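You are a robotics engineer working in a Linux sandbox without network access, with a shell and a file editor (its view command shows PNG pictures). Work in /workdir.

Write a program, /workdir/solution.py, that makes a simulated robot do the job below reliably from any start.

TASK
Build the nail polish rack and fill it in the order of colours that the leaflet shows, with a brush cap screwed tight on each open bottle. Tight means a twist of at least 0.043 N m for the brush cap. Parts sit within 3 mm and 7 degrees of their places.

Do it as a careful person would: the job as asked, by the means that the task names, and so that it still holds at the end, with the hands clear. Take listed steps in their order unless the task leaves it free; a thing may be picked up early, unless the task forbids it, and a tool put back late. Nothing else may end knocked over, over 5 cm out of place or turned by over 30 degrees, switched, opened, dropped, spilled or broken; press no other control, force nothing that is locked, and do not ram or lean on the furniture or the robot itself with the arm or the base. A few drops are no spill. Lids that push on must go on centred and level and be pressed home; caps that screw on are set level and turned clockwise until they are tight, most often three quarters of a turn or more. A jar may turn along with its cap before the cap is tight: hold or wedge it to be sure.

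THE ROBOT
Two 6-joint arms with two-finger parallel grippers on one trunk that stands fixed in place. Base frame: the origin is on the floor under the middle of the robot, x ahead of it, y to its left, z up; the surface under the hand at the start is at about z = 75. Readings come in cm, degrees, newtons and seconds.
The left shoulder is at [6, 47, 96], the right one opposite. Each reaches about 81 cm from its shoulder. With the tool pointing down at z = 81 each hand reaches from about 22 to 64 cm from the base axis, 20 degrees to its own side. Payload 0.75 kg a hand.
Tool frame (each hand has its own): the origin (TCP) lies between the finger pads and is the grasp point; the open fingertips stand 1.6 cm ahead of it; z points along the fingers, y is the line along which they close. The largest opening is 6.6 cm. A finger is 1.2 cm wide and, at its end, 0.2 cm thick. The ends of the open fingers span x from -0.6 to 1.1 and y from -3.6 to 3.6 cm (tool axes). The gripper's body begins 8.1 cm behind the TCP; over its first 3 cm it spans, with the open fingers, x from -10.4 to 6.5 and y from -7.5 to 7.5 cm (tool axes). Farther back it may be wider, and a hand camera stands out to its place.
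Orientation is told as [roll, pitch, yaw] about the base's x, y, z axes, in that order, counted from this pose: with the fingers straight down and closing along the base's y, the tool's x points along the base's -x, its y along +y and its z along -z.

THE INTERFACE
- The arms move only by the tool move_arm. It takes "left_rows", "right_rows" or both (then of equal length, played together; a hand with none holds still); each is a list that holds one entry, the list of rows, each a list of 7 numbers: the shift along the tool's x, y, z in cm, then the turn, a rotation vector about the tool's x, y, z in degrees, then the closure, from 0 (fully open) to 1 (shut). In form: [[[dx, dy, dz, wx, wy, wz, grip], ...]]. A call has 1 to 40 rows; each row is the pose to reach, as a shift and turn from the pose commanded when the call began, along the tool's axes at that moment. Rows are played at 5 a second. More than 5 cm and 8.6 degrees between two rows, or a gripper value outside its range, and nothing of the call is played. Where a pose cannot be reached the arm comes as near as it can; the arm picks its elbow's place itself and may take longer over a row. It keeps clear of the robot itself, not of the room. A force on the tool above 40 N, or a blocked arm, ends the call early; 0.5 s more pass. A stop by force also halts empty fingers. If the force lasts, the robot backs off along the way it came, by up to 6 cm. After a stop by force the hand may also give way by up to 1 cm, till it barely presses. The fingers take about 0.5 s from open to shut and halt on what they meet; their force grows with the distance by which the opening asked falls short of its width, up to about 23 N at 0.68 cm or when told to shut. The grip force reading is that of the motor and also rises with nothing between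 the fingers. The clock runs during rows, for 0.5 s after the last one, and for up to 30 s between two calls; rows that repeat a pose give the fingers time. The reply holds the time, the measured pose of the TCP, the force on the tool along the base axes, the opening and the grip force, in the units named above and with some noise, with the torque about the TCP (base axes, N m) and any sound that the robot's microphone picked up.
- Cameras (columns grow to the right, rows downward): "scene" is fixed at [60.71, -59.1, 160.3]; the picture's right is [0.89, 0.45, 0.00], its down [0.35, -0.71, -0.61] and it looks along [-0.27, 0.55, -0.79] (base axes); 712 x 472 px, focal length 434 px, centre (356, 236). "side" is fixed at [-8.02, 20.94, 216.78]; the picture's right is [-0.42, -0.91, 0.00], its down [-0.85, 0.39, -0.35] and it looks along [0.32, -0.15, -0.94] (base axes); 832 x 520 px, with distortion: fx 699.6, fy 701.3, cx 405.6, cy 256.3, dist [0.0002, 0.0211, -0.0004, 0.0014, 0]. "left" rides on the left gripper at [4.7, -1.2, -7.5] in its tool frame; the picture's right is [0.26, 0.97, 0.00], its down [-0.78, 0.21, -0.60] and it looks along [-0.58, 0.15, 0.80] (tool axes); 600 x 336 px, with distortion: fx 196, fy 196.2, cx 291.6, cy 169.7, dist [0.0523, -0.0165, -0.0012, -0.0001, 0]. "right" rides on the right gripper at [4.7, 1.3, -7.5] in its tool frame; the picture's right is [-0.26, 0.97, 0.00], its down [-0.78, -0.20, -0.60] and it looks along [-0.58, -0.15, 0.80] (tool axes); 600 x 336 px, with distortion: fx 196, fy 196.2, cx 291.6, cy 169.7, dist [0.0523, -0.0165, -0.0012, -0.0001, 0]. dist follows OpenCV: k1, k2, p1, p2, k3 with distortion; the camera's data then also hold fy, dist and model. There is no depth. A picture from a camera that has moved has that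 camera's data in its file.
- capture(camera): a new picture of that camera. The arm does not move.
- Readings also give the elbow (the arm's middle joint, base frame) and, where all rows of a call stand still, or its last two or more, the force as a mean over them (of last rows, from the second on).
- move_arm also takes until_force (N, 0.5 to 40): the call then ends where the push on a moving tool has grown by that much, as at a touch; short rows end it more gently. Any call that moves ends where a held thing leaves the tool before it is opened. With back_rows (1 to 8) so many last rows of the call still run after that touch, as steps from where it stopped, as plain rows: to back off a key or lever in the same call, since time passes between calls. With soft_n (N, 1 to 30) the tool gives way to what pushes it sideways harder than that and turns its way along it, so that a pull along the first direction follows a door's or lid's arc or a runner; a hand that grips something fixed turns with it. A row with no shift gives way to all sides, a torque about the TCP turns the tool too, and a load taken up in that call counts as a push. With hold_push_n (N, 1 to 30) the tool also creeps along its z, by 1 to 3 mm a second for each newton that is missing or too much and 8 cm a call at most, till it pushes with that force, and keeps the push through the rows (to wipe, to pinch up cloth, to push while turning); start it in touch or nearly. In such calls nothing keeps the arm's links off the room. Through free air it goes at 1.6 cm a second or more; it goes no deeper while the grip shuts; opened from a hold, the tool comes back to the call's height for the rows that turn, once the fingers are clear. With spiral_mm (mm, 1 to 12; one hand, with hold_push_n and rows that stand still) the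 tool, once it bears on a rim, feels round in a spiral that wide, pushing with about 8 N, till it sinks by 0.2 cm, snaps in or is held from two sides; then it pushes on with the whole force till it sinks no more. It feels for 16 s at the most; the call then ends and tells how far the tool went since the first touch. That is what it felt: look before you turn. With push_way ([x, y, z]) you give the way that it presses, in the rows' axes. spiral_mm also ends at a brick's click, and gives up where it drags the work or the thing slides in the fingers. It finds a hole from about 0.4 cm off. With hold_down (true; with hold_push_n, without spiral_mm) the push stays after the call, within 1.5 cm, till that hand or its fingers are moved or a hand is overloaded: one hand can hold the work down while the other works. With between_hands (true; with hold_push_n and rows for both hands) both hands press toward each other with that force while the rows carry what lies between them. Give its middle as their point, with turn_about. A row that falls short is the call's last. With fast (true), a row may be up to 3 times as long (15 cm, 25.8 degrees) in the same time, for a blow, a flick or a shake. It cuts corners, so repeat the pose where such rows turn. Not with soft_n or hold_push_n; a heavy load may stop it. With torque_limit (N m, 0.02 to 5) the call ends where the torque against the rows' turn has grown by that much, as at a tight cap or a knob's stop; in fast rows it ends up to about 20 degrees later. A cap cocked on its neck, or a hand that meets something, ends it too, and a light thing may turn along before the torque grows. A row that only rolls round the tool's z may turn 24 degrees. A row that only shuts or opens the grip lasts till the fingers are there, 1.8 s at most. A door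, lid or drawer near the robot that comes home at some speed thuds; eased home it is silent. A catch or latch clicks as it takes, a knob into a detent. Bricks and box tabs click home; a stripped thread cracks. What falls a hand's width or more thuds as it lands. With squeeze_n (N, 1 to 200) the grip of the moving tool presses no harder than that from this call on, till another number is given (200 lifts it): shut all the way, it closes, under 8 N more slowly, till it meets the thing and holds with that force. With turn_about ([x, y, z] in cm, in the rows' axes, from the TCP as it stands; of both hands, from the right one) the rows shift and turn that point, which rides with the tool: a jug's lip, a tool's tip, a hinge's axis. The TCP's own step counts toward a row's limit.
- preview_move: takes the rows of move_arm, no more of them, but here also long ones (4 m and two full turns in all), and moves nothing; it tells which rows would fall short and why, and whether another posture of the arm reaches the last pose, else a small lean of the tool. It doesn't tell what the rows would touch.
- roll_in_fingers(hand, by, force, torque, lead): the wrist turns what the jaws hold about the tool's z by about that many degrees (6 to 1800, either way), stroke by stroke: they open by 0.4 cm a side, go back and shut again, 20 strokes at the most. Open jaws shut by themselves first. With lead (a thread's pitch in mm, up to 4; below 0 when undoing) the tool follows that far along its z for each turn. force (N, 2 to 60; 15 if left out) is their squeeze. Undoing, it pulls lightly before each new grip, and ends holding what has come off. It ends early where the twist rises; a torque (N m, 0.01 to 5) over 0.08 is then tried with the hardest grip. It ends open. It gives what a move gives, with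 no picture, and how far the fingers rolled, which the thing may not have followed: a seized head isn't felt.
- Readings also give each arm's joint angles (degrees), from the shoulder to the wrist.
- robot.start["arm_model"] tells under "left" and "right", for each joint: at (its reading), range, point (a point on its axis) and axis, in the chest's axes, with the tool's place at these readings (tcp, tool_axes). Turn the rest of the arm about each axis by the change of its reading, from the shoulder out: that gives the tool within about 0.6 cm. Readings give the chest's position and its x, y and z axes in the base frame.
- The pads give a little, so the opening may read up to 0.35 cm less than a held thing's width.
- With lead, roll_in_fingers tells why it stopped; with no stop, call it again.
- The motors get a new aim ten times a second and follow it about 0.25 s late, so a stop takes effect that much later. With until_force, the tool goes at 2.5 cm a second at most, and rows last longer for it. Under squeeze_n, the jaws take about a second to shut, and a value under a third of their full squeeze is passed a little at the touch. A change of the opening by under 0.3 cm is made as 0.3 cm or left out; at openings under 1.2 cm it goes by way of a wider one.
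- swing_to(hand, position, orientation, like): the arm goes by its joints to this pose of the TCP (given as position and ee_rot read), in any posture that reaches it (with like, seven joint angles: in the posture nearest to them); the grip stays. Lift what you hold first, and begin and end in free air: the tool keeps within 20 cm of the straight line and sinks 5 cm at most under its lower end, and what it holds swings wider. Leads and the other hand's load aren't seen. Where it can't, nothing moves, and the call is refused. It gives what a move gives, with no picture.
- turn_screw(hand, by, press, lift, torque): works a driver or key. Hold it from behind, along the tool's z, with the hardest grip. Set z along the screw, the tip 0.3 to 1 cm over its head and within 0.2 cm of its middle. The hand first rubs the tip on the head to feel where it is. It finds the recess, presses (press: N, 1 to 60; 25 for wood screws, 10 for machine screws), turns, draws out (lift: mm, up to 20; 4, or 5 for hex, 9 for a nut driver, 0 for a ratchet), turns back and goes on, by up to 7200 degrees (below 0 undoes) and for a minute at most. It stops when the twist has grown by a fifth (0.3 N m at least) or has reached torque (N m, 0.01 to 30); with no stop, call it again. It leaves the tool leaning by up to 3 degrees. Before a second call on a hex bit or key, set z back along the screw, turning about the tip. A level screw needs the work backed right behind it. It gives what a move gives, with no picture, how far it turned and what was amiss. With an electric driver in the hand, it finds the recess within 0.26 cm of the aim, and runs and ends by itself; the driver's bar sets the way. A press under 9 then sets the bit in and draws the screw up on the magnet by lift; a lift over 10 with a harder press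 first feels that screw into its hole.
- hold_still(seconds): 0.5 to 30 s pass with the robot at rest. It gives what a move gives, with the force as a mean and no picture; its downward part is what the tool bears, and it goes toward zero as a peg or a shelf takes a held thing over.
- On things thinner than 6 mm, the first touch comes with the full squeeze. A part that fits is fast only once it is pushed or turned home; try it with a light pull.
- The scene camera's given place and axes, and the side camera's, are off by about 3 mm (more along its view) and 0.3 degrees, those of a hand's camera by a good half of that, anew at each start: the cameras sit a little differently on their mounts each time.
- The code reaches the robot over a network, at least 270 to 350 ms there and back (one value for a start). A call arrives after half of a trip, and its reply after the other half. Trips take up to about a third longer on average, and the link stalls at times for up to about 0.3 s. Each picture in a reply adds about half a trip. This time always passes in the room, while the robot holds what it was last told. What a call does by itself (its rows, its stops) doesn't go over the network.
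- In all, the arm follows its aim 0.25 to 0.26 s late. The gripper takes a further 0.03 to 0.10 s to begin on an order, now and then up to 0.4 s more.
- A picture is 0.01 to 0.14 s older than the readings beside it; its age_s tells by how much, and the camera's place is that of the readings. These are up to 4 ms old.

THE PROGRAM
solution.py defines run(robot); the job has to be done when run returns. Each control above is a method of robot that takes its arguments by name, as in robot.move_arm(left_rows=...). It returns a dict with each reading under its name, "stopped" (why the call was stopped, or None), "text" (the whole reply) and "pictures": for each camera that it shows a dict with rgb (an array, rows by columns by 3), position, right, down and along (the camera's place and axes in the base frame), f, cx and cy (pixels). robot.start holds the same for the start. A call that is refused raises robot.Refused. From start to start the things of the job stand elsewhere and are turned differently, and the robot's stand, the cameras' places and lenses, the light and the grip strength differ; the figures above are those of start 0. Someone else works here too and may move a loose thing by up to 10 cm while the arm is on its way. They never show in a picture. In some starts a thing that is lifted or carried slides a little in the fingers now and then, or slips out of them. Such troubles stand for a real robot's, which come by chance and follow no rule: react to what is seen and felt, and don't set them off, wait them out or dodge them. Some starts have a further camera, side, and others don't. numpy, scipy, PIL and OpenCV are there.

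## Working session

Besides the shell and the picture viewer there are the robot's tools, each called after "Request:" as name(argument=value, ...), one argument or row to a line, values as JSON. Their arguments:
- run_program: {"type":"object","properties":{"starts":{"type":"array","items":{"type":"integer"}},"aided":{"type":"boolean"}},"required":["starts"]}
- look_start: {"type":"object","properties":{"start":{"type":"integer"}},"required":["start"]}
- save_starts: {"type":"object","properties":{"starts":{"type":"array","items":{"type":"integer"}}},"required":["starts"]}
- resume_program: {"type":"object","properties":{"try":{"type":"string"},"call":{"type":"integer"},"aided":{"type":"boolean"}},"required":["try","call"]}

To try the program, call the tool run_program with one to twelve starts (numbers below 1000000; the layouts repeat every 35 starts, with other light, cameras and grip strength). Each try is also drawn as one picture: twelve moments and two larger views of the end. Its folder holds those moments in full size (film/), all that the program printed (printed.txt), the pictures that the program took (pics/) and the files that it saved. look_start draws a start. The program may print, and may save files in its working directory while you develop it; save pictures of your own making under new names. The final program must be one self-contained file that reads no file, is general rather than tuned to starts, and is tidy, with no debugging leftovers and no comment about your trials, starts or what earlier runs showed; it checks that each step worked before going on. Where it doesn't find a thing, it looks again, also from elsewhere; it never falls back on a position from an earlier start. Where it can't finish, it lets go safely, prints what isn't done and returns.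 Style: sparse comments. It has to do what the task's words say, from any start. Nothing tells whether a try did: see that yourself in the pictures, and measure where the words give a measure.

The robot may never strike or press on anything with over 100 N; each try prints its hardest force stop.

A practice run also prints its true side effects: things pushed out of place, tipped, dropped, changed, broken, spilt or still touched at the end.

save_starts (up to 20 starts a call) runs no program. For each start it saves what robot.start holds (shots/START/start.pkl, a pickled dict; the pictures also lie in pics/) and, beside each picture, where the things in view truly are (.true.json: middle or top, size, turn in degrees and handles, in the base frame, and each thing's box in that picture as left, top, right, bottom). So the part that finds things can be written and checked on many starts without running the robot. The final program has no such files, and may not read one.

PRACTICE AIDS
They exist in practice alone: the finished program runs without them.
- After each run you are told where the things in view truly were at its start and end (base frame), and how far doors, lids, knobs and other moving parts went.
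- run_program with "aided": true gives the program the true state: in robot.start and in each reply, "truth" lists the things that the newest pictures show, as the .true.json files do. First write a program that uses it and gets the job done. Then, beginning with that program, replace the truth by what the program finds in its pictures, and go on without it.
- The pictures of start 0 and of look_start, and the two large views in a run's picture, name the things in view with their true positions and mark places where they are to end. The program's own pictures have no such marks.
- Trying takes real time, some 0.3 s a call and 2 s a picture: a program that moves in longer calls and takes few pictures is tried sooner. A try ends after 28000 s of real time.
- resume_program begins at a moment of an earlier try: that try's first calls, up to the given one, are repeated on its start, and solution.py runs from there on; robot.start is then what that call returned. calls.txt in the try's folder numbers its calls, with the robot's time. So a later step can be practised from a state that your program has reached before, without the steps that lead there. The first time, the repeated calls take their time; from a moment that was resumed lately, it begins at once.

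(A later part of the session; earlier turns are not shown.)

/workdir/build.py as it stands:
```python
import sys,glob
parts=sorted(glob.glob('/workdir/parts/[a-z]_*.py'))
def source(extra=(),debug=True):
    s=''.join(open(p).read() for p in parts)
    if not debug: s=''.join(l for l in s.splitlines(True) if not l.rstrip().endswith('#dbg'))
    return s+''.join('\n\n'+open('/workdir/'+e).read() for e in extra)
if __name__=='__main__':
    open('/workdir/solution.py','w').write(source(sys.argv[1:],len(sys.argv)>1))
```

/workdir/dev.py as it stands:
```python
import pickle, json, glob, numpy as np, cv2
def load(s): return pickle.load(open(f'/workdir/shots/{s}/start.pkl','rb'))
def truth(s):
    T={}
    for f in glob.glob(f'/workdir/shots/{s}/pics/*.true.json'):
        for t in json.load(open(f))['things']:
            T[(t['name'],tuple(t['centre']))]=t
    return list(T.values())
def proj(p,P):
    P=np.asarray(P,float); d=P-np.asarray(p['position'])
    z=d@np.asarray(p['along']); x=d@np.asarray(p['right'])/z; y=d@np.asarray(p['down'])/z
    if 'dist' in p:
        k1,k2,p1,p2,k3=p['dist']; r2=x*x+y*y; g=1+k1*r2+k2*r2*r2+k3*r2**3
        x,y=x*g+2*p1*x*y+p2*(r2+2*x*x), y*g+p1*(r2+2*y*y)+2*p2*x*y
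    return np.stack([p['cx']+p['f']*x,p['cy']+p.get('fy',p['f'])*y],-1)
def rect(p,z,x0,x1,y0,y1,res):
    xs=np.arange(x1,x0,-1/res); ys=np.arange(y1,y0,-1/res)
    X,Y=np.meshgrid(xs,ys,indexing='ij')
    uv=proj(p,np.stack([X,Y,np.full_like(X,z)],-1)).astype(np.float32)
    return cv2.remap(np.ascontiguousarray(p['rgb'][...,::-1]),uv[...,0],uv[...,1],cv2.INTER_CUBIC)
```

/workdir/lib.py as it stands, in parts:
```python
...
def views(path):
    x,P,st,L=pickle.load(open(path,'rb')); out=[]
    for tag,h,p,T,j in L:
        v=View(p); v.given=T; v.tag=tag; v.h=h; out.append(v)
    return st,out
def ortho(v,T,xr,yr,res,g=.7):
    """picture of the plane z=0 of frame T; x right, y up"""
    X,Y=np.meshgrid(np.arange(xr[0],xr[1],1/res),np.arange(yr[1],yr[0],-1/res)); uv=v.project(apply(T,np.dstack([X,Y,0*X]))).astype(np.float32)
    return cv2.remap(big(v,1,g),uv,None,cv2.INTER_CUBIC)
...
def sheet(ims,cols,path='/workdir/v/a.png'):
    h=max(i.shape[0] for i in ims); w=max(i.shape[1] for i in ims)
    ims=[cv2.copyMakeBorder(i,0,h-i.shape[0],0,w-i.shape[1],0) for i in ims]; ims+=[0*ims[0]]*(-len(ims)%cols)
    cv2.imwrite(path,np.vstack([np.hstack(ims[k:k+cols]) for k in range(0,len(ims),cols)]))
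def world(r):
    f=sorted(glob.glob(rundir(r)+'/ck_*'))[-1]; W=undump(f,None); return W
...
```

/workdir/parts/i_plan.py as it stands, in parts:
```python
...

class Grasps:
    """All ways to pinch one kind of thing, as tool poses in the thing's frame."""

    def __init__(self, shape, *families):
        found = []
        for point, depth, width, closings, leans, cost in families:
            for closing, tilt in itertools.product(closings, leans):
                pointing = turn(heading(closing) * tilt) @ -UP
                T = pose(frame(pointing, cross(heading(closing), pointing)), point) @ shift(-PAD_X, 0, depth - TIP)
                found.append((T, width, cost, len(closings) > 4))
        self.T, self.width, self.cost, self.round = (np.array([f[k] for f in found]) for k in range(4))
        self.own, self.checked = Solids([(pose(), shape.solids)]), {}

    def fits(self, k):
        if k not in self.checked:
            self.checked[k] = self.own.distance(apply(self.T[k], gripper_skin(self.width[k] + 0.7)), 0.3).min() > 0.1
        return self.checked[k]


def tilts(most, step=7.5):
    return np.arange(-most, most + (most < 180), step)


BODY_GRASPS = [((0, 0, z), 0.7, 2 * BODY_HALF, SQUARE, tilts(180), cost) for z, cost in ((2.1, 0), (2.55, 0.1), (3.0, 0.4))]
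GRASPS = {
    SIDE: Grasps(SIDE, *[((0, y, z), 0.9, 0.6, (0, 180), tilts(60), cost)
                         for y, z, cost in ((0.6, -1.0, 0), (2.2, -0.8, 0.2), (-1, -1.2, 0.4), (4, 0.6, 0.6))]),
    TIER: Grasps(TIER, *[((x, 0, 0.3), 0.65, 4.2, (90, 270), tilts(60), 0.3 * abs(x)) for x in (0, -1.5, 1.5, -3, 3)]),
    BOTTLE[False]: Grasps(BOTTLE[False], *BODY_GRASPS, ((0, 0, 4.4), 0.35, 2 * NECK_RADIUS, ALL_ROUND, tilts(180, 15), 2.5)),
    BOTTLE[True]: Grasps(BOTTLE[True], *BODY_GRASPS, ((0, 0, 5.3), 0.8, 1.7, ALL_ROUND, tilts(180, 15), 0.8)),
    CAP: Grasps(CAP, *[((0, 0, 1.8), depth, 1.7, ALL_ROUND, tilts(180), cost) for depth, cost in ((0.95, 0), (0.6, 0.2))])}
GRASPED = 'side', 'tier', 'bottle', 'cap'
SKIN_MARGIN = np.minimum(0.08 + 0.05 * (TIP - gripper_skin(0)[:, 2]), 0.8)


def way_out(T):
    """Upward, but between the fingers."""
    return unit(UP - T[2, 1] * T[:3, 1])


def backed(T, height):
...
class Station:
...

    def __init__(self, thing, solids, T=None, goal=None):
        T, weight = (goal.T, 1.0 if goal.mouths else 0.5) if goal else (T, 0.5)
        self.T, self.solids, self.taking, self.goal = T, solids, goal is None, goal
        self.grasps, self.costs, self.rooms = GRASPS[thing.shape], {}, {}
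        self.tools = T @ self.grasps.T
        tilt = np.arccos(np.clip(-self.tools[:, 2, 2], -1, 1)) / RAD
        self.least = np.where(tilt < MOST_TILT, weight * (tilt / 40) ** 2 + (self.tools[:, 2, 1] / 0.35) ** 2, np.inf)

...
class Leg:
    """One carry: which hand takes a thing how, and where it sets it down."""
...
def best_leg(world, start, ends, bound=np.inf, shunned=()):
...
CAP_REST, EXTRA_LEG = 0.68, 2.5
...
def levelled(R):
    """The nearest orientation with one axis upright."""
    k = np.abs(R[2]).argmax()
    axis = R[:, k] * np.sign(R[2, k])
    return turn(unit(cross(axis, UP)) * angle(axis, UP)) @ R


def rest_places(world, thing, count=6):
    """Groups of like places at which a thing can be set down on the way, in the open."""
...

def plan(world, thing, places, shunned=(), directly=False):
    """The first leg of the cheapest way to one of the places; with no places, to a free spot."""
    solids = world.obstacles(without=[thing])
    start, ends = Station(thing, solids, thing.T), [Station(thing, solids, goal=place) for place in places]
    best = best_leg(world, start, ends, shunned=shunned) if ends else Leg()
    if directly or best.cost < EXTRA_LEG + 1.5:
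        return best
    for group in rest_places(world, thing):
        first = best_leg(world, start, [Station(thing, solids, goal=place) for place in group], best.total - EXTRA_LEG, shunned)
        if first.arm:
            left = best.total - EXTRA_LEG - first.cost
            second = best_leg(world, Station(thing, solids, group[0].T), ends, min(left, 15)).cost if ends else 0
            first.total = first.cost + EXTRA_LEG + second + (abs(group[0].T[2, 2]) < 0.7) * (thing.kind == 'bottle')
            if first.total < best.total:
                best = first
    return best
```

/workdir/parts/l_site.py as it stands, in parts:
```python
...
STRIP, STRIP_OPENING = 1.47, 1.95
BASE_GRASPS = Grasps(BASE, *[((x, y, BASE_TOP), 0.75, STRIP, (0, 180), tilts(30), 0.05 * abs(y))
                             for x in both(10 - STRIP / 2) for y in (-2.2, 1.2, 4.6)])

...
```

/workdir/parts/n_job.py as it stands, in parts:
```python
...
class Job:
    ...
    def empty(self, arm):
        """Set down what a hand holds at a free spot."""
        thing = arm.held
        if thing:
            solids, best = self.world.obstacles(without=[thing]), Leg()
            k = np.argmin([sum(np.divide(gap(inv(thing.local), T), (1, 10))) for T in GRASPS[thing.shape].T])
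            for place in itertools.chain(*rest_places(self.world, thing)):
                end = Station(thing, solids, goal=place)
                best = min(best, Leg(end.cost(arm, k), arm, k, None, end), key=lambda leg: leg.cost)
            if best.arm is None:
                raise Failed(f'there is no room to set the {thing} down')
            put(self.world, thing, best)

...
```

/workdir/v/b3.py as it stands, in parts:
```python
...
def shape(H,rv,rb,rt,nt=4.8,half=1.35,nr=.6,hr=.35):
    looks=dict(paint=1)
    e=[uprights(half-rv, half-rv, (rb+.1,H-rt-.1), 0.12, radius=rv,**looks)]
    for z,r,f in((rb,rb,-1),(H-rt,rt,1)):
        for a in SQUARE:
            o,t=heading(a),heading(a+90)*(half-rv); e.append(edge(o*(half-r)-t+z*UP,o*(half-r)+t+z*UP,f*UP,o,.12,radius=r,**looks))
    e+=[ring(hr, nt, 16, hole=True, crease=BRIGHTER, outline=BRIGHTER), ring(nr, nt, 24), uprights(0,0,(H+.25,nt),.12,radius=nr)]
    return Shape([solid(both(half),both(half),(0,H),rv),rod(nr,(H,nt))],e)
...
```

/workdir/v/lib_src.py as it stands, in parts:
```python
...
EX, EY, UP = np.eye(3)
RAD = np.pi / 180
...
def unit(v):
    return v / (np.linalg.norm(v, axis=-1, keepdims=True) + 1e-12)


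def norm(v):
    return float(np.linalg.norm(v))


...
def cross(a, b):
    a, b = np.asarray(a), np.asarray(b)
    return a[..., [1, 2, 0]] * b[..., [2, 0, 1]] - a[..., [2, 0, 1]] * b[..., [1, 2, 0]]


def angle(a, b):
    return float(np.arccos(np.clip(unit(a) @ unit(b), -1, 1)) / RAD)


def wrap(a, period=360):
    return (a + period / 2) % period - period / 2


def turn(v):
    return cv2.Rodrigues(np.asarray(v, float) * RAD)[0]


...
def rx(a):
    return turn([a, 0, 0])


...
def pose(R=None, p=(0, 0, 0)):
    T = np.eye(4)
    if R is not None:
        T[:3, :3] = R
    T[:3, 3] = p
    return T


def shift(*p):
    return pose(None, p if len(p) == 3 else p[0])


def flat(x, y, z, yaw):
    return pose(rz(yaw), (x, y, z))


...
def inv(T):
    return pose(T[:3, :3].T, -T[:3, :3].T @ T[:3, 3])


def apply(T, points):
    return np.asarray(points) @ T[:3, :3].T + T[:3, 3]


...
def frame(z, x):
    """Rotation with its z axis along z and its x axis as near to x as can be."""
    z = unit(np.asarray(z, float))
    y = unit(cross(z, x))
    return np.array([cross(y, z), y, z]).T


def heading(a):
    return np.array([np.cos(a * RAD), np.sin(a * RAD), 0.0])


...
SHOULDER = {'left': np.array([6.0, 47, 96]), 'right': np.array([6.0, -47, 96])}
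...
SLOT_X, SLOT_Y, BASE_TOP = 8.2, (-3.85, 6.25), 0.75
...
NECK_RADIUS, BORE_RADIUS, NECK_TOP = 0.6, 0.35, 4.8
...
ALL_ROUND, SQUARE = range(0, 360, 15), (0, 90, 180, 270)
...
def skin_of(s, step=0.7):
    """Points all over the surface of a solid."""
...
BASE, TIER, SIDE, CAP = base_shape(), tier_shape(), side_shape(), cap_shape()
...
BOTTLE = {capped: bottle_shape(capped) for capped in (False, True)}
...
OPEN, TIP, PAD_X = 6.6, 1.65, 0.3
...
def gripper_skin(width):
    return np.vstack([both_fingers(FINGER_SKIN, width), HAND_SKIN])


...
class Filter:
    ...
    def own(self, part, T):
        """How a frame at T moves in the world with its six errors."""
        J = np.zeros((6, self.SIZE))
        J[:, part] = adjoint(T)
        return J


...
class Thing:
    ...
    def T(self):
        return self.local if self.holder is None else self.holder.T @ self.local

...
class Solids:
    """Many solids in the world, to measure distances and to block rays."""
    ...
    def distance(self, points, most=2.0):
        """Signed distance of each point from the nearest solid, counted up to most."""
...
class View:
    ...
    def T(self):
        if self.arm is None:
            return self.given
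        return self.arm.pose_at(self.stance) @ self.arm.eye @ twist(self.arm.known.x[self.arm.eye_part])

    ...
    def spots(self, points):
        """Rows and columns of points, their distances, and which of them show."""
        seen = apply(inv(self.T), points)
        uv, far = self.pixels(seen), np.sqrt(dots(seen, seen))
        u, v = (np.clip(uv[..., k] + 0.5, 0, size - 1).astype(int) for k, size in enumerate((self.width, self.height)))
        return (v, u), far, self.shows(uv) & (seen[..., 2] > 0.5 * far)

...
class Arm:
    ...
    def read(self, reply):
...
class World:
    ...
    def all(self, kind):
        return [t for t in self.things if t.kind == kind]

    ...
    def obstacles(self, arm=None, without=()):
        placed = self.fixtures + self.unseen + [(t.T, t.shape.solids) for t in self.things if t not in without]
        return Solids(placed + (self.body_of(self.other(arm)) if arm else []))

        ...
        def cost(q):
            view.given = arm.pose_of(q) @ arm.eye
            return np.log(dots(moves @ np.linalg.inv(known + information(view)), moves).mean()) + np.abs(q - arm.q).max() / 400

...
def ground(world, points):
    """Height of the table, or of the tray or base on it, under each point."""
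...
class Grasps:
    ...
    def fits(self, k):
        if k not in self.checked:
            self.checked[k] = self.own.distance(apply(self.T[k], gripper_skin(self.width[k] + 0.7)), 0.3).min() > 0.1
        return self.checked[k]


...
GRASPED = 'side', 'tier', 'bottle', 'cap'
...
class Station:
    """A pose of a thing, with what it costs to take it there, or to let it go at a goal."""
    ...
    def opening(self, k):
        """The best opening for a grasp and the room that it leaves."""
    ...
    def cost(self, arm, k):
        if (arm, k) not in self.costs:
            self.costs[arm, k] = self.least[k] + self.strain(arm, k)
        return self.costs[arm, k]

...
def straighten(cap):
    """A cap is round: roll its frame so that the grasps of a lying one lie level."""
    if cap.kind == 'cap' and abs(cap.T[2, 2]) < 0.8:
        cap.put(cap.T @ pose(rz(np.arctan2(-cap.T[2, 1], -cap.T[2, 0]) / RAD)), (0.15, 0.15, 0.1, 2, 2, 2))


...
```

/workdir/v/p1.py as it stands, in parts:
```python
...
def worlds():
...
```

```bash
cd /workdir && cat > v/p2.py <<'EOF'
from lib import *
import importlib.util
spec=importlib.util.spec_from_file_location('p1','v/p1.py'); p1=importlib.util.module_from_spec(spec); spec.loader.exec_module(p1)
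for n,W in p1.worlds():
    for t in W.things:
        if t.kind in GRASPED:
            straighten(t)
            S=W.obstacles(without=[t]); st=Station(t,S,t.T)
            ks=np.flatnonzero(st.least<np.inf); ks=ks[np.argsort(st.least[ks])]; best=np.inf
            for k in ks:
                if st.least[k]>best or best<2: break
                best=min(best,*[st.cost(a,k) for a in W.arms.values()])
            if best>2:
                D=[norm((t.middle-s)[:2]) for s in SHOULDER.values()]; s=list(SHOULDER.values())[np.argmin(D)]
                free=max([st.opening(k)[0] for k in ks[:150] if st.grasps.fits(k)],default=-9)
                print(n,str(t),t.middle,'tilt %.0f'%angle(t.T[:3,2],UP),'D %.0f'%min(D),'axis %.0f'%angle(t.T[:3,2]*(1,1,0),(s-t.middle)*(1,1,0)),'cost %.1f room %.2f'%(best,free),flush=True)
EOF
./py v/p2.py
```

```text
0 cap [ 63.62 -18.86  75.77] tilt 91 D 64 axis 101 cost inf room -0.01
0 cap [56.42 -5.49 75.75] tilt 91 D 65 axis 11 cost inf room 0.06
1 cap [ 20.8  -39.4   75.87] tilt 91 D 17 axis 100 cost inf room -0.21
1 cap [ 53.47 -17.72  76.41] tilt 92 D 56 axis 108 cost 2.6 room -0.01
2 cap [ 55.35 -16.54  75.84] tilt 90 D 58 axis 65 cost inf room -0.19
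3 cap [ 62.67 -23.36  75.92] tilt 91 D 61 axis 62 cost 2.3 room 0.05
3 cap [ 61.69 -20.72  75.78] tilt 89 D 62 axis 21 cost inf room -0.41
4 cap [ 48.38 -30.28  76.43] tilt 91 D 46 axis 109 cost inf room -0.38
4 cap [ 52.63 -47.66  76.42] tilt 92 D 47 axis 1 cost 2.8 room -0.04
5 orange bottle [ 20.28 -51.48  76.19] tilt 91 D 15 axis 93 cost inf room -0.60
5 cap [ 41.17 -29.9   76.42] tilt 91 D 39 axis 2 cost 2.4 room -0.04
5 cap [ 43.95 -39.72  76.41] tilt 91 D 39 axis 59 cost inf room -0.49
6 cap [ 46.91 -47.48  76.44] tilt 91 D 41 axis 101 cost inf room -0.26
6 cap [ 62.77 -18.82  75.78] tilt 91 D 63 axis 86 cost inf room 0.09
6 cap [ 69.58 -37.47  75.9 ] tilt 91 D 64 axis 75 cost inf room 0.21
7 cap [ 48.46 -39.21  76.56] tilt 91 D 43 axis 111 cost inf room -0.71
9 cap [ 60.33 -16.65  76.5 ] tilt 91 D 62 axis 54 cost 2.9 room 0.22
9 cap [ 61.46 -23.3   76.45] tilt 92 D 60 axis 81 cost inf room 0.13
9 cap [ 62.5  -39.56  76.38] tilt 92 D 57 axis 54 cost inf room -0.78
10 red bottle [ 25.18 -17.35  76.3 ] tilt 94 D 35 axis 152 cost 3.3 room -0.12
10 cap [ 49.13 -32.19  76.44] tilt 93 D 46 axis 100 cost inf room -0.73
11 brown bottle [ 67.5  -32.84  76.24] tilt 91 D 63 axis 160 cost inf room 0.31
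11 cap [61.7   2.74 75.72] tilt 93 D 71 axis 42 cost inf room 0.01
11 cap [ 67.73 -15.5   75.81] tilt 93 D 69 axis 128 cost inf room 0.08
12 cap [ 51.24 -22.04  76.51] tilt 91 D 52 axis 57 cost 2.4 room -0.05
12 cap [ 48.91 -41.61  76.47] tilt 91 D 43 axis 58 cost inf room -0.93
13 cap [ 69.88 -38.53  75.81] tilt 92 D 64 axis 41 cost inf room -0.01
13 cap [ 57.22 -11.48  76.4 ] tilt 91 D 62 axis 6 cost inf room -0.22
13 cap [ 61.62 -18.75  76.49] tilt 92 D 62 axis 88 cost inf room -0.43
14 cap [ 48.8  -44.56  76.35] tilt 114 D 43 axis 78 cost 2.1 room -0.07
14 cap [ 58.29 -25.97  76.45] tilt 91 D 56 axis 88 cost inf room -0.76
14 cap [ 58.4  -42.03  76.6 ] tilt 91 D 53 axis 38 cost inf room -0.50
15 cap [ 54.43 -32.55  76.4 ] tilt 91 D 51 axis 17 cost inf room -0.28
15 cap [59.45  1.39 75.7 ] tilt 91 D 70 axis 82 cost inf room 0.02
16 cap [65.39 -9.54 75.69] tilt 93 D 70 axis 169 cost inf room -0.04
17 cap [ 63.65 -21.81  75.78] tilt 91 D 63 axis 58 cost 3.5 room 0.08
18 cap [ 43.18 -12.67  76.44] tilt 92 D 51 axis 66 cost inf room -0.34
18 cap [ 63.95 -16.23  75.86] tilt 93 D 66 axis 107 cost inf room -0.00
18 cap [51.26 -3.72 75.69] tilt 92 D 63 axis 95 cost inf room -0.01
19 cap [54.4  -8.87 75.7 ] tilt 91 D 62 axis 18 cost 2.5 room 0.01
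19 cap [ 63.81 -21.21  75.86] tilt 91 D 63 axis 173 cost 2.4 room 0.17
20 cap [ 59.92 -17.35  75.82] tilt 91 D 62 axis 129 cost 2.2 room 0.09
20 cap [ 62.3  -30.99  75.7 ] tilt 89 D 59 axis 99 cost 2.4 room 0.02
21 cap [ 56.45 -18.56  75.82] tilt 91 D 58 axis 96 cost 3.1 room -0.03
22 cap [ 51.52 -16.82  76.43] tilt 93 D 55 axis 114 cost inf room -0.36
26 tier [65.61 26.56 76.34] tilt 3 D 63 axis 160 cost inf room 0.60
26 cap [ 64.37 -16.24  75.83] tilt 92 D 66 axis 39 cost 3.5 room 0.08
```

```bash
cd /workdir && python3 - <<'EOF'
import re
p='parts/i_plan.py'; s=open(p).read()
s=s.replace("for depth, cost in ((0.95, 0), (0.6, 0.2))])}","for depth, cost in ((0.9, 0), (0.6, 0.15), (0.3, 0.6))])}")
s=s.replace("""def plan(world, thing, places, shunned=(), directly=False):""","""def resting(world, thing):
    \"\"\"The pose of a thing, lifted out of the ground.\"\"\"
    hull = apply(thing.T, thing.shape.skin)
    return shift(0, 0, max(0, (ground(world, hull) - hull[:, 2]).max()) * (thing.kind in ('bottle', 'cap'))) @ thing.T


def plan(world, thing, places, shunned=(), directly=False):""")
s=s.replace("start, ends = Station(thing, solids, thing.T), [","start, ends = Station(thing, solids, resting(world, thing)), [")
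open(p,'w').write(s)
p='v/p2.py'; s=open(p).read()
s=s.replace("S=W.obstacles(without=[t]); st=Station(t,S,t.T)","S=W.obstacles(without=[t]+(W.all('bottle') if t.kind=='cap' else [])); st=Station(t,S,resting(W,t))").replace('ks[:150]','ks[:250]')
open(p,'w').write(s)
EOF
./py v/p2.py
```

```text
0 cap [ 63.62 -18.86  75.77] tilt 91 D 64 axis 101 cost 2.4 room 0.40
3 cap [ 61.69 -20.72  75.78] tilt 89 D 62 axis 21 cost inf room -0.27
4 cap [ 48.38 -30.28  76.43] tilt 91 D 46 axis 109 cost inf room -0.16
5 orange bottle [ 20.28 -51.48  76.19] tilt 91 D 15 axis 93 cost inf room -0.20
5 cap [ 43.95 -39.72  76.41] tilt 91 D 39 axis 59 cost inf room -0.49
6 cap [ 62.77 -18.82  75.78] tilt 91 D 63 axis 86 cost 2.7 room 0.45
6 cap [ 69.58 -37.47  75.9 ] tilt 91 D 64 axis 75 cost inf room 0.51
7 cap [ 48.46 -39.21  76.56] tilt 91 D 43 axis 111 cost inf room -0.54
9 cap [ 62.5  -39.56  76.38] tilt 92 D 57 axis 54 cost inf room -0.72
10 red bottle [ 25.18 -17.35  76.3 ] tilt 94 D 35 axis 152 cost 2.0 room 0.00
10 cap [ 49.13 -32.19  76.44] tilt 93 D 46 axis 100 cost inf room -0.63
11 brown bottle [ 67.5  -32.84  76.24] tilt 91 D 63 axis 160 cost inf room 0.42
11 cap [61.7   2.74 75.72] tilt 93 D 71 axis 42 cost inf room 0.52
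11 cap [ 67.73 -15.5   75.81] tilt 93 D 69 axis 128 cost inf room 0.51
12 cap [ 48.91 -41.61  76.47] tilt 91 D 43 axis 58 cost inf room -0.80
13 cap [ 69.88 -38.53  75.81] tilt 92 D 64 axis 41 cost inf room 0.36
13 cap [ 57.22 -11.48  76.4 ] tilt 91 D 62 axis 6 cost 2.5 room 0.13
13 cap [ 61.62 -18.75  76.49] tilt 92 D 62 axis 88 cost inf room -0.26
14 cap [ 58.29 -25.97  76.45] tilt 91 D 56 axis 88 cost inf room -0.63
14 cap [ 58.4  -42.03  76.6 ] tilt 91 D 53 axis 38 cost inf room -0.34
15 cap [ 54.43 -32.55  76.4 ] tilt 91 D 51 axis 17 cost 2.2 room 0.07
15 cap [59.45  1.39 75.7 ] tilt 91 D 70 axis 82 cost 2.4 room 0.49
16 cap [65.39 -9.54 75.69] tilt 93 D 70 axis 169 cost 2.2 room 0.45
18 cap [ 63.95 -16.23  75.86] tilt 93 D 66 axis 107 cost 5.3 room 0.38
22 cap [ 51.52 -16.82  76.43] tilt 93 D 55 axis 114 cost inf room -0.19
26 tier [65.61 26.56 76.34] tilt 3 D 63 axis 160 cost inf room 0.60
```

```bash
cd /workdir && cat > v/p3.py <<'EOF'
from lib import *
import importlib.util
spec=importlib.util.spec_from_file_location('p1','v/p1.py'); p1=importlib.util.module_from_spec(spec); spec.loader.exec_module(p1)
cases={3:[(61.7,-20.7)],4:[(48.4,-30.3)],5:[(20.3,-51.5),(44,-39.7)],6:[(69.6,-37.5)],7:[(48.5,-39.2)],9:[(62.5,-39.6)],10:[(49.1,-32.2)],11:[(67.5,-32.8),(67.7,-15.5)],12:[(48.9,-41.6)],13:[(69.9,-38.5),(61.6,-18.8)],14:[(58.3,-26),(58.4,-42)],18:[(64,-16.2)],22:[(51.5,-16.8)],26:[(65.6,26.6)]}
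ims=[]
for n,W in p1.worlds():
    for x,y in cases.get(n,[]):
        p=np.array([x,y,76.5]); V=W.views[0]+W.views[1]
        def sc(v):
            at,far,shown=v.spots(p+np.array([[0,0,0],[3,0,0],[-3,0,0],[0,3,0],[0,-3,0]])); r=unit(v.T[:3,3]-p)
            return shown.mean()**2*r[2]**4/far[0]
        for v in V: v.cache={}
        v=max(V,key=sc); h=6 if n!=26 else 14
        im=ortho(v,flat(x,y,76.5,-90),(-h,h),(-h,h),120/h); cv2.putText(im,'%d %.0f %.0f'%(n,x,y),(3,14),0,.5,(0,255,255),1); ims.append(im)
sheet(ims,6)
EOF
./py v/p3.py
```

```text
Traceback (most recent call last):
  File "/workdir/v/p3.py", line 8, in <module>
    p=np.array([x,y,76.5]); V=W.views[0]+W.views[1]
                              ~~~~~~~^^^
KeyError: 0
```

View /workdir/v/a.png

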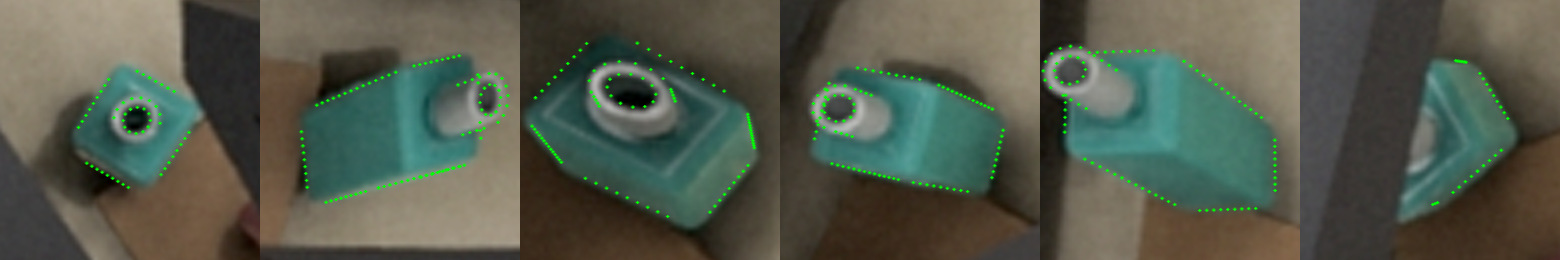

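```bash
cd /workdir && sed -i "s/V=W.views\[0\]+W.views\[1\]/V=sum(W.views.values(),[]) if isinstance(W.views,dict) else W.views[0]+W.views[1]/" v/p3.py && ./py v/p3.py
```

```text
(no output)
```

View /workdir/v/a.png

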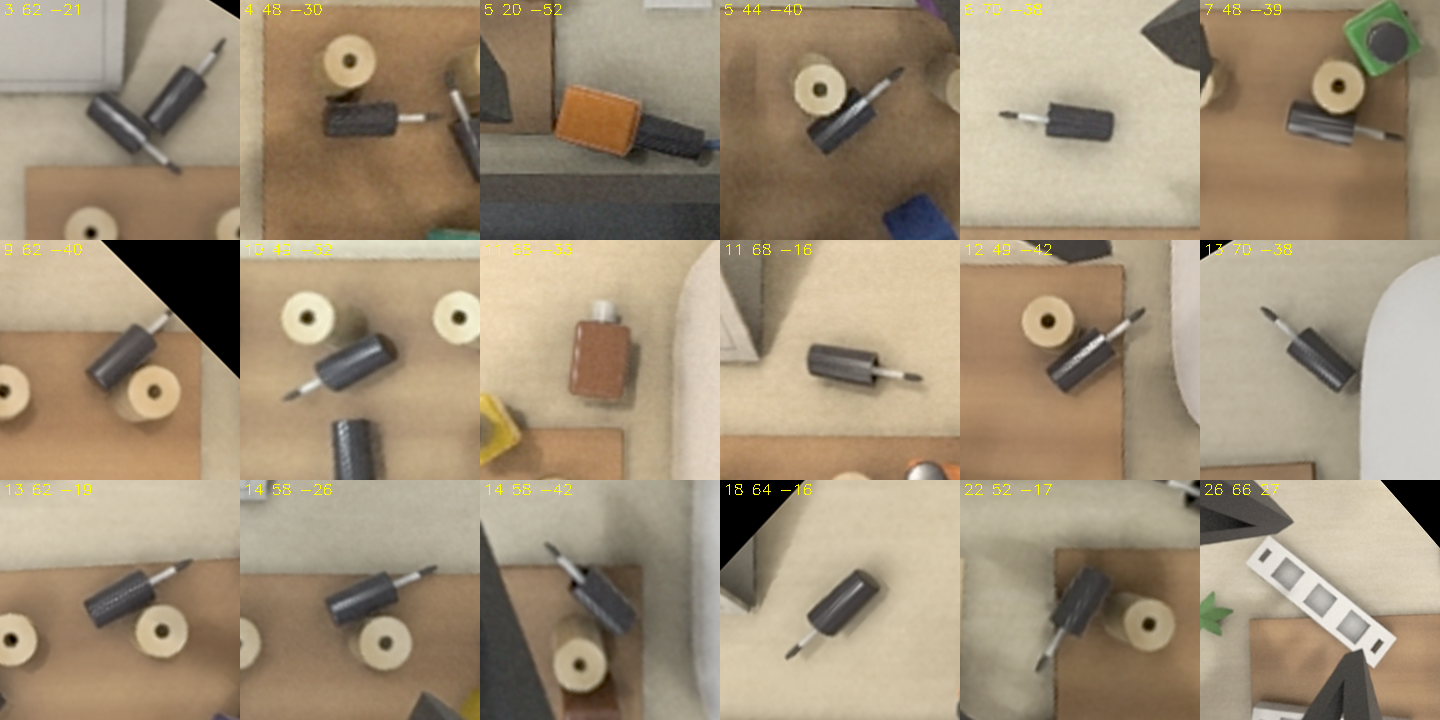

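```bash
cd /workdir && python3 - <<'EOF'
import pickle
s=pickle.load(open('shots/0/start.pkl','rb'))
for j in s['arm_model']['right']['joints'] if isinstance(s['arm_model']['right'],dict) and 'joints' in s['arm_model']['right'] else [s['arm_model']['right']]: print(j)
EOF
python3 - <<'EOF'
p='/workdir/parts/i_plan.py'; s=open(p).read()
a=s.index('class Grasps:'); b=s.index('def tilts(')
s=s[:a]+'''class Grasps:
    """Ways to pinch a thing: tool poses in its frame, with widths and costs. A rough grasp does not lie flat on it."""

    def __init__(self, shape, found, rough=False):
        self.T, self.width, self.cost, self.round = (np.array([f[k] for f in found]) for k in range(4))
        self.own, self.checked, self.rough = Solids([(pose(), shape.solids)]), {}, rough

    def fits(self, k):
        if k not in self.checked:
            self.checked[k] = self.own.distance(apply(self.T[k], gripper_skin(self.width[k] + 0.7)), 0.3).min() > 0.1
        return self.checked[k]


def leaning(closing, tilt):
    """Turn of a tool that closes along a level heading and leans about it."""
    pointing = turn(heading(closing) * tilt) @ -UP
    return frame(pointing, cross(heading(closing), pointing))


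def pinches(shape, *families):
    return Grasps(shape, [(pose(leaning(closing, tilt), point) @ shift(-PAD_X, 0, depth - TIP), width, cost, len(closings) > 4)
                          for point, depth, width, closings, leans, cost in families for closing in closings for tilt in leans])


def rough_grasps(world, thing):
    """Any way to get the fingers round a thing that lies where no clean grasp is to be had."""
    T, found = resting(world, thing), []
    skin = apply(T, np.vstack([skin_of(s, 0.25) for s in thing.shape.solids]))
    middle, axis = apply(T, thing.shape.solids[0, :3]), T[:3, thing.shape.solids[0, 3:6].argmax()]
    above, length = middle[2] - skin[:, 2].min(), thing.shape.solids[0, 3:6].max()
    across = np.arctan2(axis[1], axis[0]) / RAD + 90
    for along, skew, tilt, roll in itertools.product((0, -0.6, 0.6), ALL_ROUND, tilts(60, 12), (0, -12, 12, -24, 24)):
        R, point = leaning(across + skew, tilt) @ rx(roll), middle + along * length * axis
        points = (skin - point) @ R
        sides = points[np.abs(points[:, 0]) < 0.9, 1]
        width = np.ptp(sides)
        depth = min(0.9, (above - 0.15 - 0.5 * abs(R[2, 0]) - (width / 2 + 0.6) * abs(R[2, 1])) / max(-R[2, 2], 0.1))
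        if width < OPEN - 0.7 and depth > 0.1:
            tool = pose(R, point) @ shift(-PAD_X, (sides.min() + sides.max()) / 2, depth - TIP)
            askew = abs(wrap(skew, 180))
            found.append((inv(T) @ tool, width, 2 * np.sin(2 * askew * RAD) ** 2 + askew / 90 + abs(along) + 0.9 - depth, False))
    return Grasps(thing.shape, found, rough=True)


'''+s[b:]
a=s.index('GRASPS = {'); b=s.index("GRASPED =")
s=s[:a]+'''GRASPS = {
    SIDE: pinches(SIDE, *[((0, y, z), 0.9, 0.6, (0, 180), tilts(60), cost)
                          for y, z, cost in ((0.6, -1.0, 0), (2.2, -0.8, 0.2), (-1, -1.2, 0.4), (4, 0.6, 0.6))]),
    TIER: pinches(TIER, *[((x, 0, 0.3), 0.65, 4.2, (90, 270), tilts(60), 0.3 * abs(x)) for x in (0, -1.5, 1.5, -3, 3)]),
    BOTTLE[False]: pinches(BOTTLE[False], *BODY_GRASPS, ((0, 0, 4.4), 0.35, 2 * NECK_RADIUS, ALL_ROUND, tilts(180, 15), 2.5)),
    BOTTLE[True]: pinches(BOTTLE[True], *BODY_GRASPS, *[((0, 0, 5.3), depth, 1.7, ALL_ROUND, tilts(180, 15), cost)
                                                        for depth, cost in ((0.8, 0.8), (0.35, 1.3))]),
    CAP: pinches(CAP, *[((0, 0, z), depth, 1.7, ALL_ROUND, tilts(180), cost) for z, depth, cost in
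                        ((1.8, 0.9, 0), (1.8, 0.6, 0.15), (1.8, 0.3, 0.6), (2.8, 0.45, 1.2), (0.7, 0.45, 1.5))])}
'''+s[b:]
s=s.replace('''    def __init__(self, thing, solids, T=None, goal=None):
        T, weight = (goal.T, 1.0 if goal.mouths else 0.5) if goal else (T, 0.5)
        self.T, self.solids, self.taking, self.goal = T, solids, goal is None, goal
        self.grasps, self.costs, self.rooms = GRASPS[thing.shape], {}, {}
''','''    def __init__(self, grasps, solids, T=None, goal=None):
        T, weight = (goal.T, 1.0 if goal.mouths else 0.5) if goal else (T, 0.5)
        self.T, self.solids, self.taking, self.goal = T, solids, goal is None, goal
        self.grasps, self.costs, self.rooms = grasps, {}, {}
''')
a=s.index('def plan(world')
s=s[:a]+'''def plan(world, thing, places, shunned=(), directly=False, ignoring=()):
    """The first leg of the cheapest way to one of the places; with no places, to a free spot."""
    solids, grasps = world.obstacles(without=[thing, *ignoring]), GRASPS[thing.shape]
    start, ends = Station(grasps, solids, resting(world, thing)), [Station(grasps, solids, goal=place) for place in places]
    best = best_leg(world, start, ends, shunned=shunned) if ends else Leg()
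    if directly or best.cost < EXTRA_LEG + 1.5:
        return best
    for group in rest_places(world, thing):
        first = best_leg(world, start, [Station(grasps, solids, goal=place) for place in group], best.total - EXTRA_LEG, shunned)
        if first.arm:
            left = best.total - EXTRA_LEG - first.cost
            second = best_leg(world, Station(grasps, solids, group[0].T), ends, min(left, 15)).cost if ends else 0
            first.total = first.cost + EXTRA_LEG + second + (abs(group[0].T[2, 2]) < 0.7) * (thing.kind == 'bottle')
            if first.total < best.total:
                best = first
    return best


def plan_fetch(world, thing, shunned=()):
    """A leg that brings a thing into the open with a rough grasp, the same side up."""
    solids, grasps = world.obstacles(without=[thing]), rough_grasps(world, thing)
    up = levelled(thing.T[:3, :3])[2]
    ends = [Station(grasps, solids, goal=place) for place, *_ in rest_places(world, thing) if place.T[2, :3] @ up > 0.99]
    return best_leg(world, Station(grasps, solids, resting(world, thing)), ends, shunned=shunned) if ends else Leg()
'''
open(p,'w').write(s)
p='/workdir/parts/l_site.py'; s=open(p).read()
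s=s.replace("""BASE_GRASPS = Grasps(BASE, *[((x, y, BASE_TOP), 0.75, STRIP, (0, 180), tilts(30), 0.05 * abs(y))
                             for x""","""BASE_GRASPS = pinches(BASE, *[((x, y, BASE_TOP), 0.75, STRIP, (0, 180), tilts(30), 0.05 * abs(y))
                              for x""")
open(p,'w').write(s)
p='/workdir/parts/n_job.py'; s=open(p).read()
s=s.replace("end = Station(thing, solids, goal=place)","end = Station(GRASPS[thing.shape], solids, goal=place)")
open(p,'w').write(s)
p='/workdir/v/p2.py'; s=open(p).read()
s=s.replace("Station(t,S,","Station(GRASPS[t.shape],S,").replace("""                print(n,""","""                B=W.all('bottle') if t.kind=='cap' else []; keep=W.things; W.things=[x for x in keep if x not in B]; t0=time.time(); L=plan_fetch(W,t); W.things=keep
                R=L.start.tools[L.k][:3,:3] if L.arm else np.eye(3)
                print(n,'fetch %.1f %.0fs skew %.0f roll %.0f tilt %.0f w %.1f'%(L.cost,time.time()-t0,90-angle(R[:,1],t.T[:3,2]),90-angle(R[:,1],UP),angle(R[:,2],-UP),L.start.grasps.width[L.k] if L.arm else 0),""")
open(p,'w').write(s)
EOF
cd /workdir; ./py v/p2.py
```

```text
{'at': [50.12, 6.58, 0.0, 79.48, -0.08, 94.55, 50.04], 'range': [[-175.0, 175.0], [-104.0, 70.0], [0.0, 0.0], [2.0, 178.0], [-175.0, 175.0], [-105.0, 126.0], [-175.0, 175.0]], 'point': [[6.0, -47.0, -4.81], [6.0, -47.0, 0.0], [6.0, -47.0, 0.0], [12.0, -39.82, 29.12], [24.79, -24.51, 30.49], [31.19, -16.86, 31.18], [31.13, -16.95, 20.71]], 'axis': [[0.0, 0.0, 1.0], [-0.7674, 0.6412, 0.0], [0.0, 0.0, 0.0], [-0.7674, 0.6412, 0.0], [0.6397, 0.7656, 0.0687], [-0.7673, 0.6413, -0.0014], [-0.0058, -0.0092, -0.9999]], 'slides': [False, False, False, False, False, False, False], 'tcp': [31.08, -17.04, 11.21], 'tool_axes': [[-1.0, -0.0005, 0.005], [-0.0005, 1.0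, -0.0092], [-0.005, -0.0092, -0.9999]]}
0 fetch 5.5 5s skew -20 roll 11 tilt 27 w 2.5 cap [ 63.62 -18.86  75.77] tilt 91 D 64 axis 101 cost 2.4 room 0.40
5 fetch inf 3s skew -75 roll 0 tilt 180 w 0.0 orange bottle [ 20.28 -51.48  76.19] tilt 91 D 15 axis 93 cost 3.9 room 0.05
6 fetch 6.2 4s skew 19 roll 11 tilt 27 w 2.5 cap [ 62.77 -18.82  75.78] tilt 91 D 63 axis 86 cost 2.7 room 0.45
6 fetch 5.9 5s skew 63 roll -11 tilt 27 w 3.8 cap [ 69.58 -37.47  75.9 ] tilt 91 D 64 axis 75 cost inf room 0.51
7 fetch 3.5 7s skew 72 roll -12 tilt 12 w 4.7 cap [ 48.46 -39.21  76.56] tilt 91 D 43 axis 111 cost 3.0 room -0.12
9 fetch 3.5 2s skew -72 roll 12 tilt 12 w 4.7 cap [ 62.5  -39.56  76.38] tilt 92 D 57 axis 54 cost inf room -0.42
10 fetch 2.7 3s skew -81 roll 12 tilt 12 w 5.9 cap [ 49.13 -32.19  76.44] tilt 93 D 46 axis 100 cost inf room -0.37
11 fetch 4.5 2s skew 77 roll 12 tilt 12 w 5.1 brown bottle [ 67.5  -32.84  76.24] tilt 91 D 63 axis 160 cost inf room 0.42
11 fetch 7.9 1s skew -21 roll -10 tilt 38 w 2.7 cap [61.7   2.74 75.72] tilt 93 D 71 axis 42 cost inf room 0.52
11 fetch 7.5 2s skew -52 roll 10 tilt 38 w 3.8 cap [ 67.73 -15.5   75.81] tilt 93 D 69 axis 128 cost inf room 0.51
12 fetch 3.6 4s skew 72 roll -12 tilt 12 w 4.7 cap [ 48.91 -41.61  76.47] tilt 91 D 43 axis 58 cost inf room -0.63
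13 fetch inf 1s skew -48 roll 0 tilt 180 w 0.0 cap [ 69.88 -38.53  75.81] tilt 92 D 64 axis 41 cost inf room 0.36
13 fetch 5.4 7s skew -64 roll 11 tilt 27 w 3.8 cap [ 61.62 -18.75  76.49] tilt 92 D 62 axis 88 cost 4.2 room 0.15
14 fetch 3.7 9s skew 71 roll -12 tilt 12 w 4.7 cap [ 58.29 -25.97  76.45] tilt 91 D 56 axis 88 cost inf room -0.48
14 fetch 3.7 4s skew 89 roll 0 tilt 12 w 5.8 cap [ 58.4  -42.03  76.6 ] tilt 91 D 53 axis 38 cost 4.1 room 0.12
15 fetch 6.5 1s skew -0 roll 0 tilt 48 w 1.8 cap [59.45  1.39 75.7 ] tilt 91 D 70 axis 82 cost 2.4 room 0.49
18 fetch 6.3 5s skew 20 roll -11 tilt 27 w 2.6 cap [ 63.95 -16.23  75.86] tilt 93 D 66 axis 107 cost 5.3 room 0.38
26 fetch inf 0s skew 0 roll 0 tilt 180 w 0.0 tier [65.61 26.56 76.34] tilt 3 D 63 axis 160 cost inf room 0.60
```

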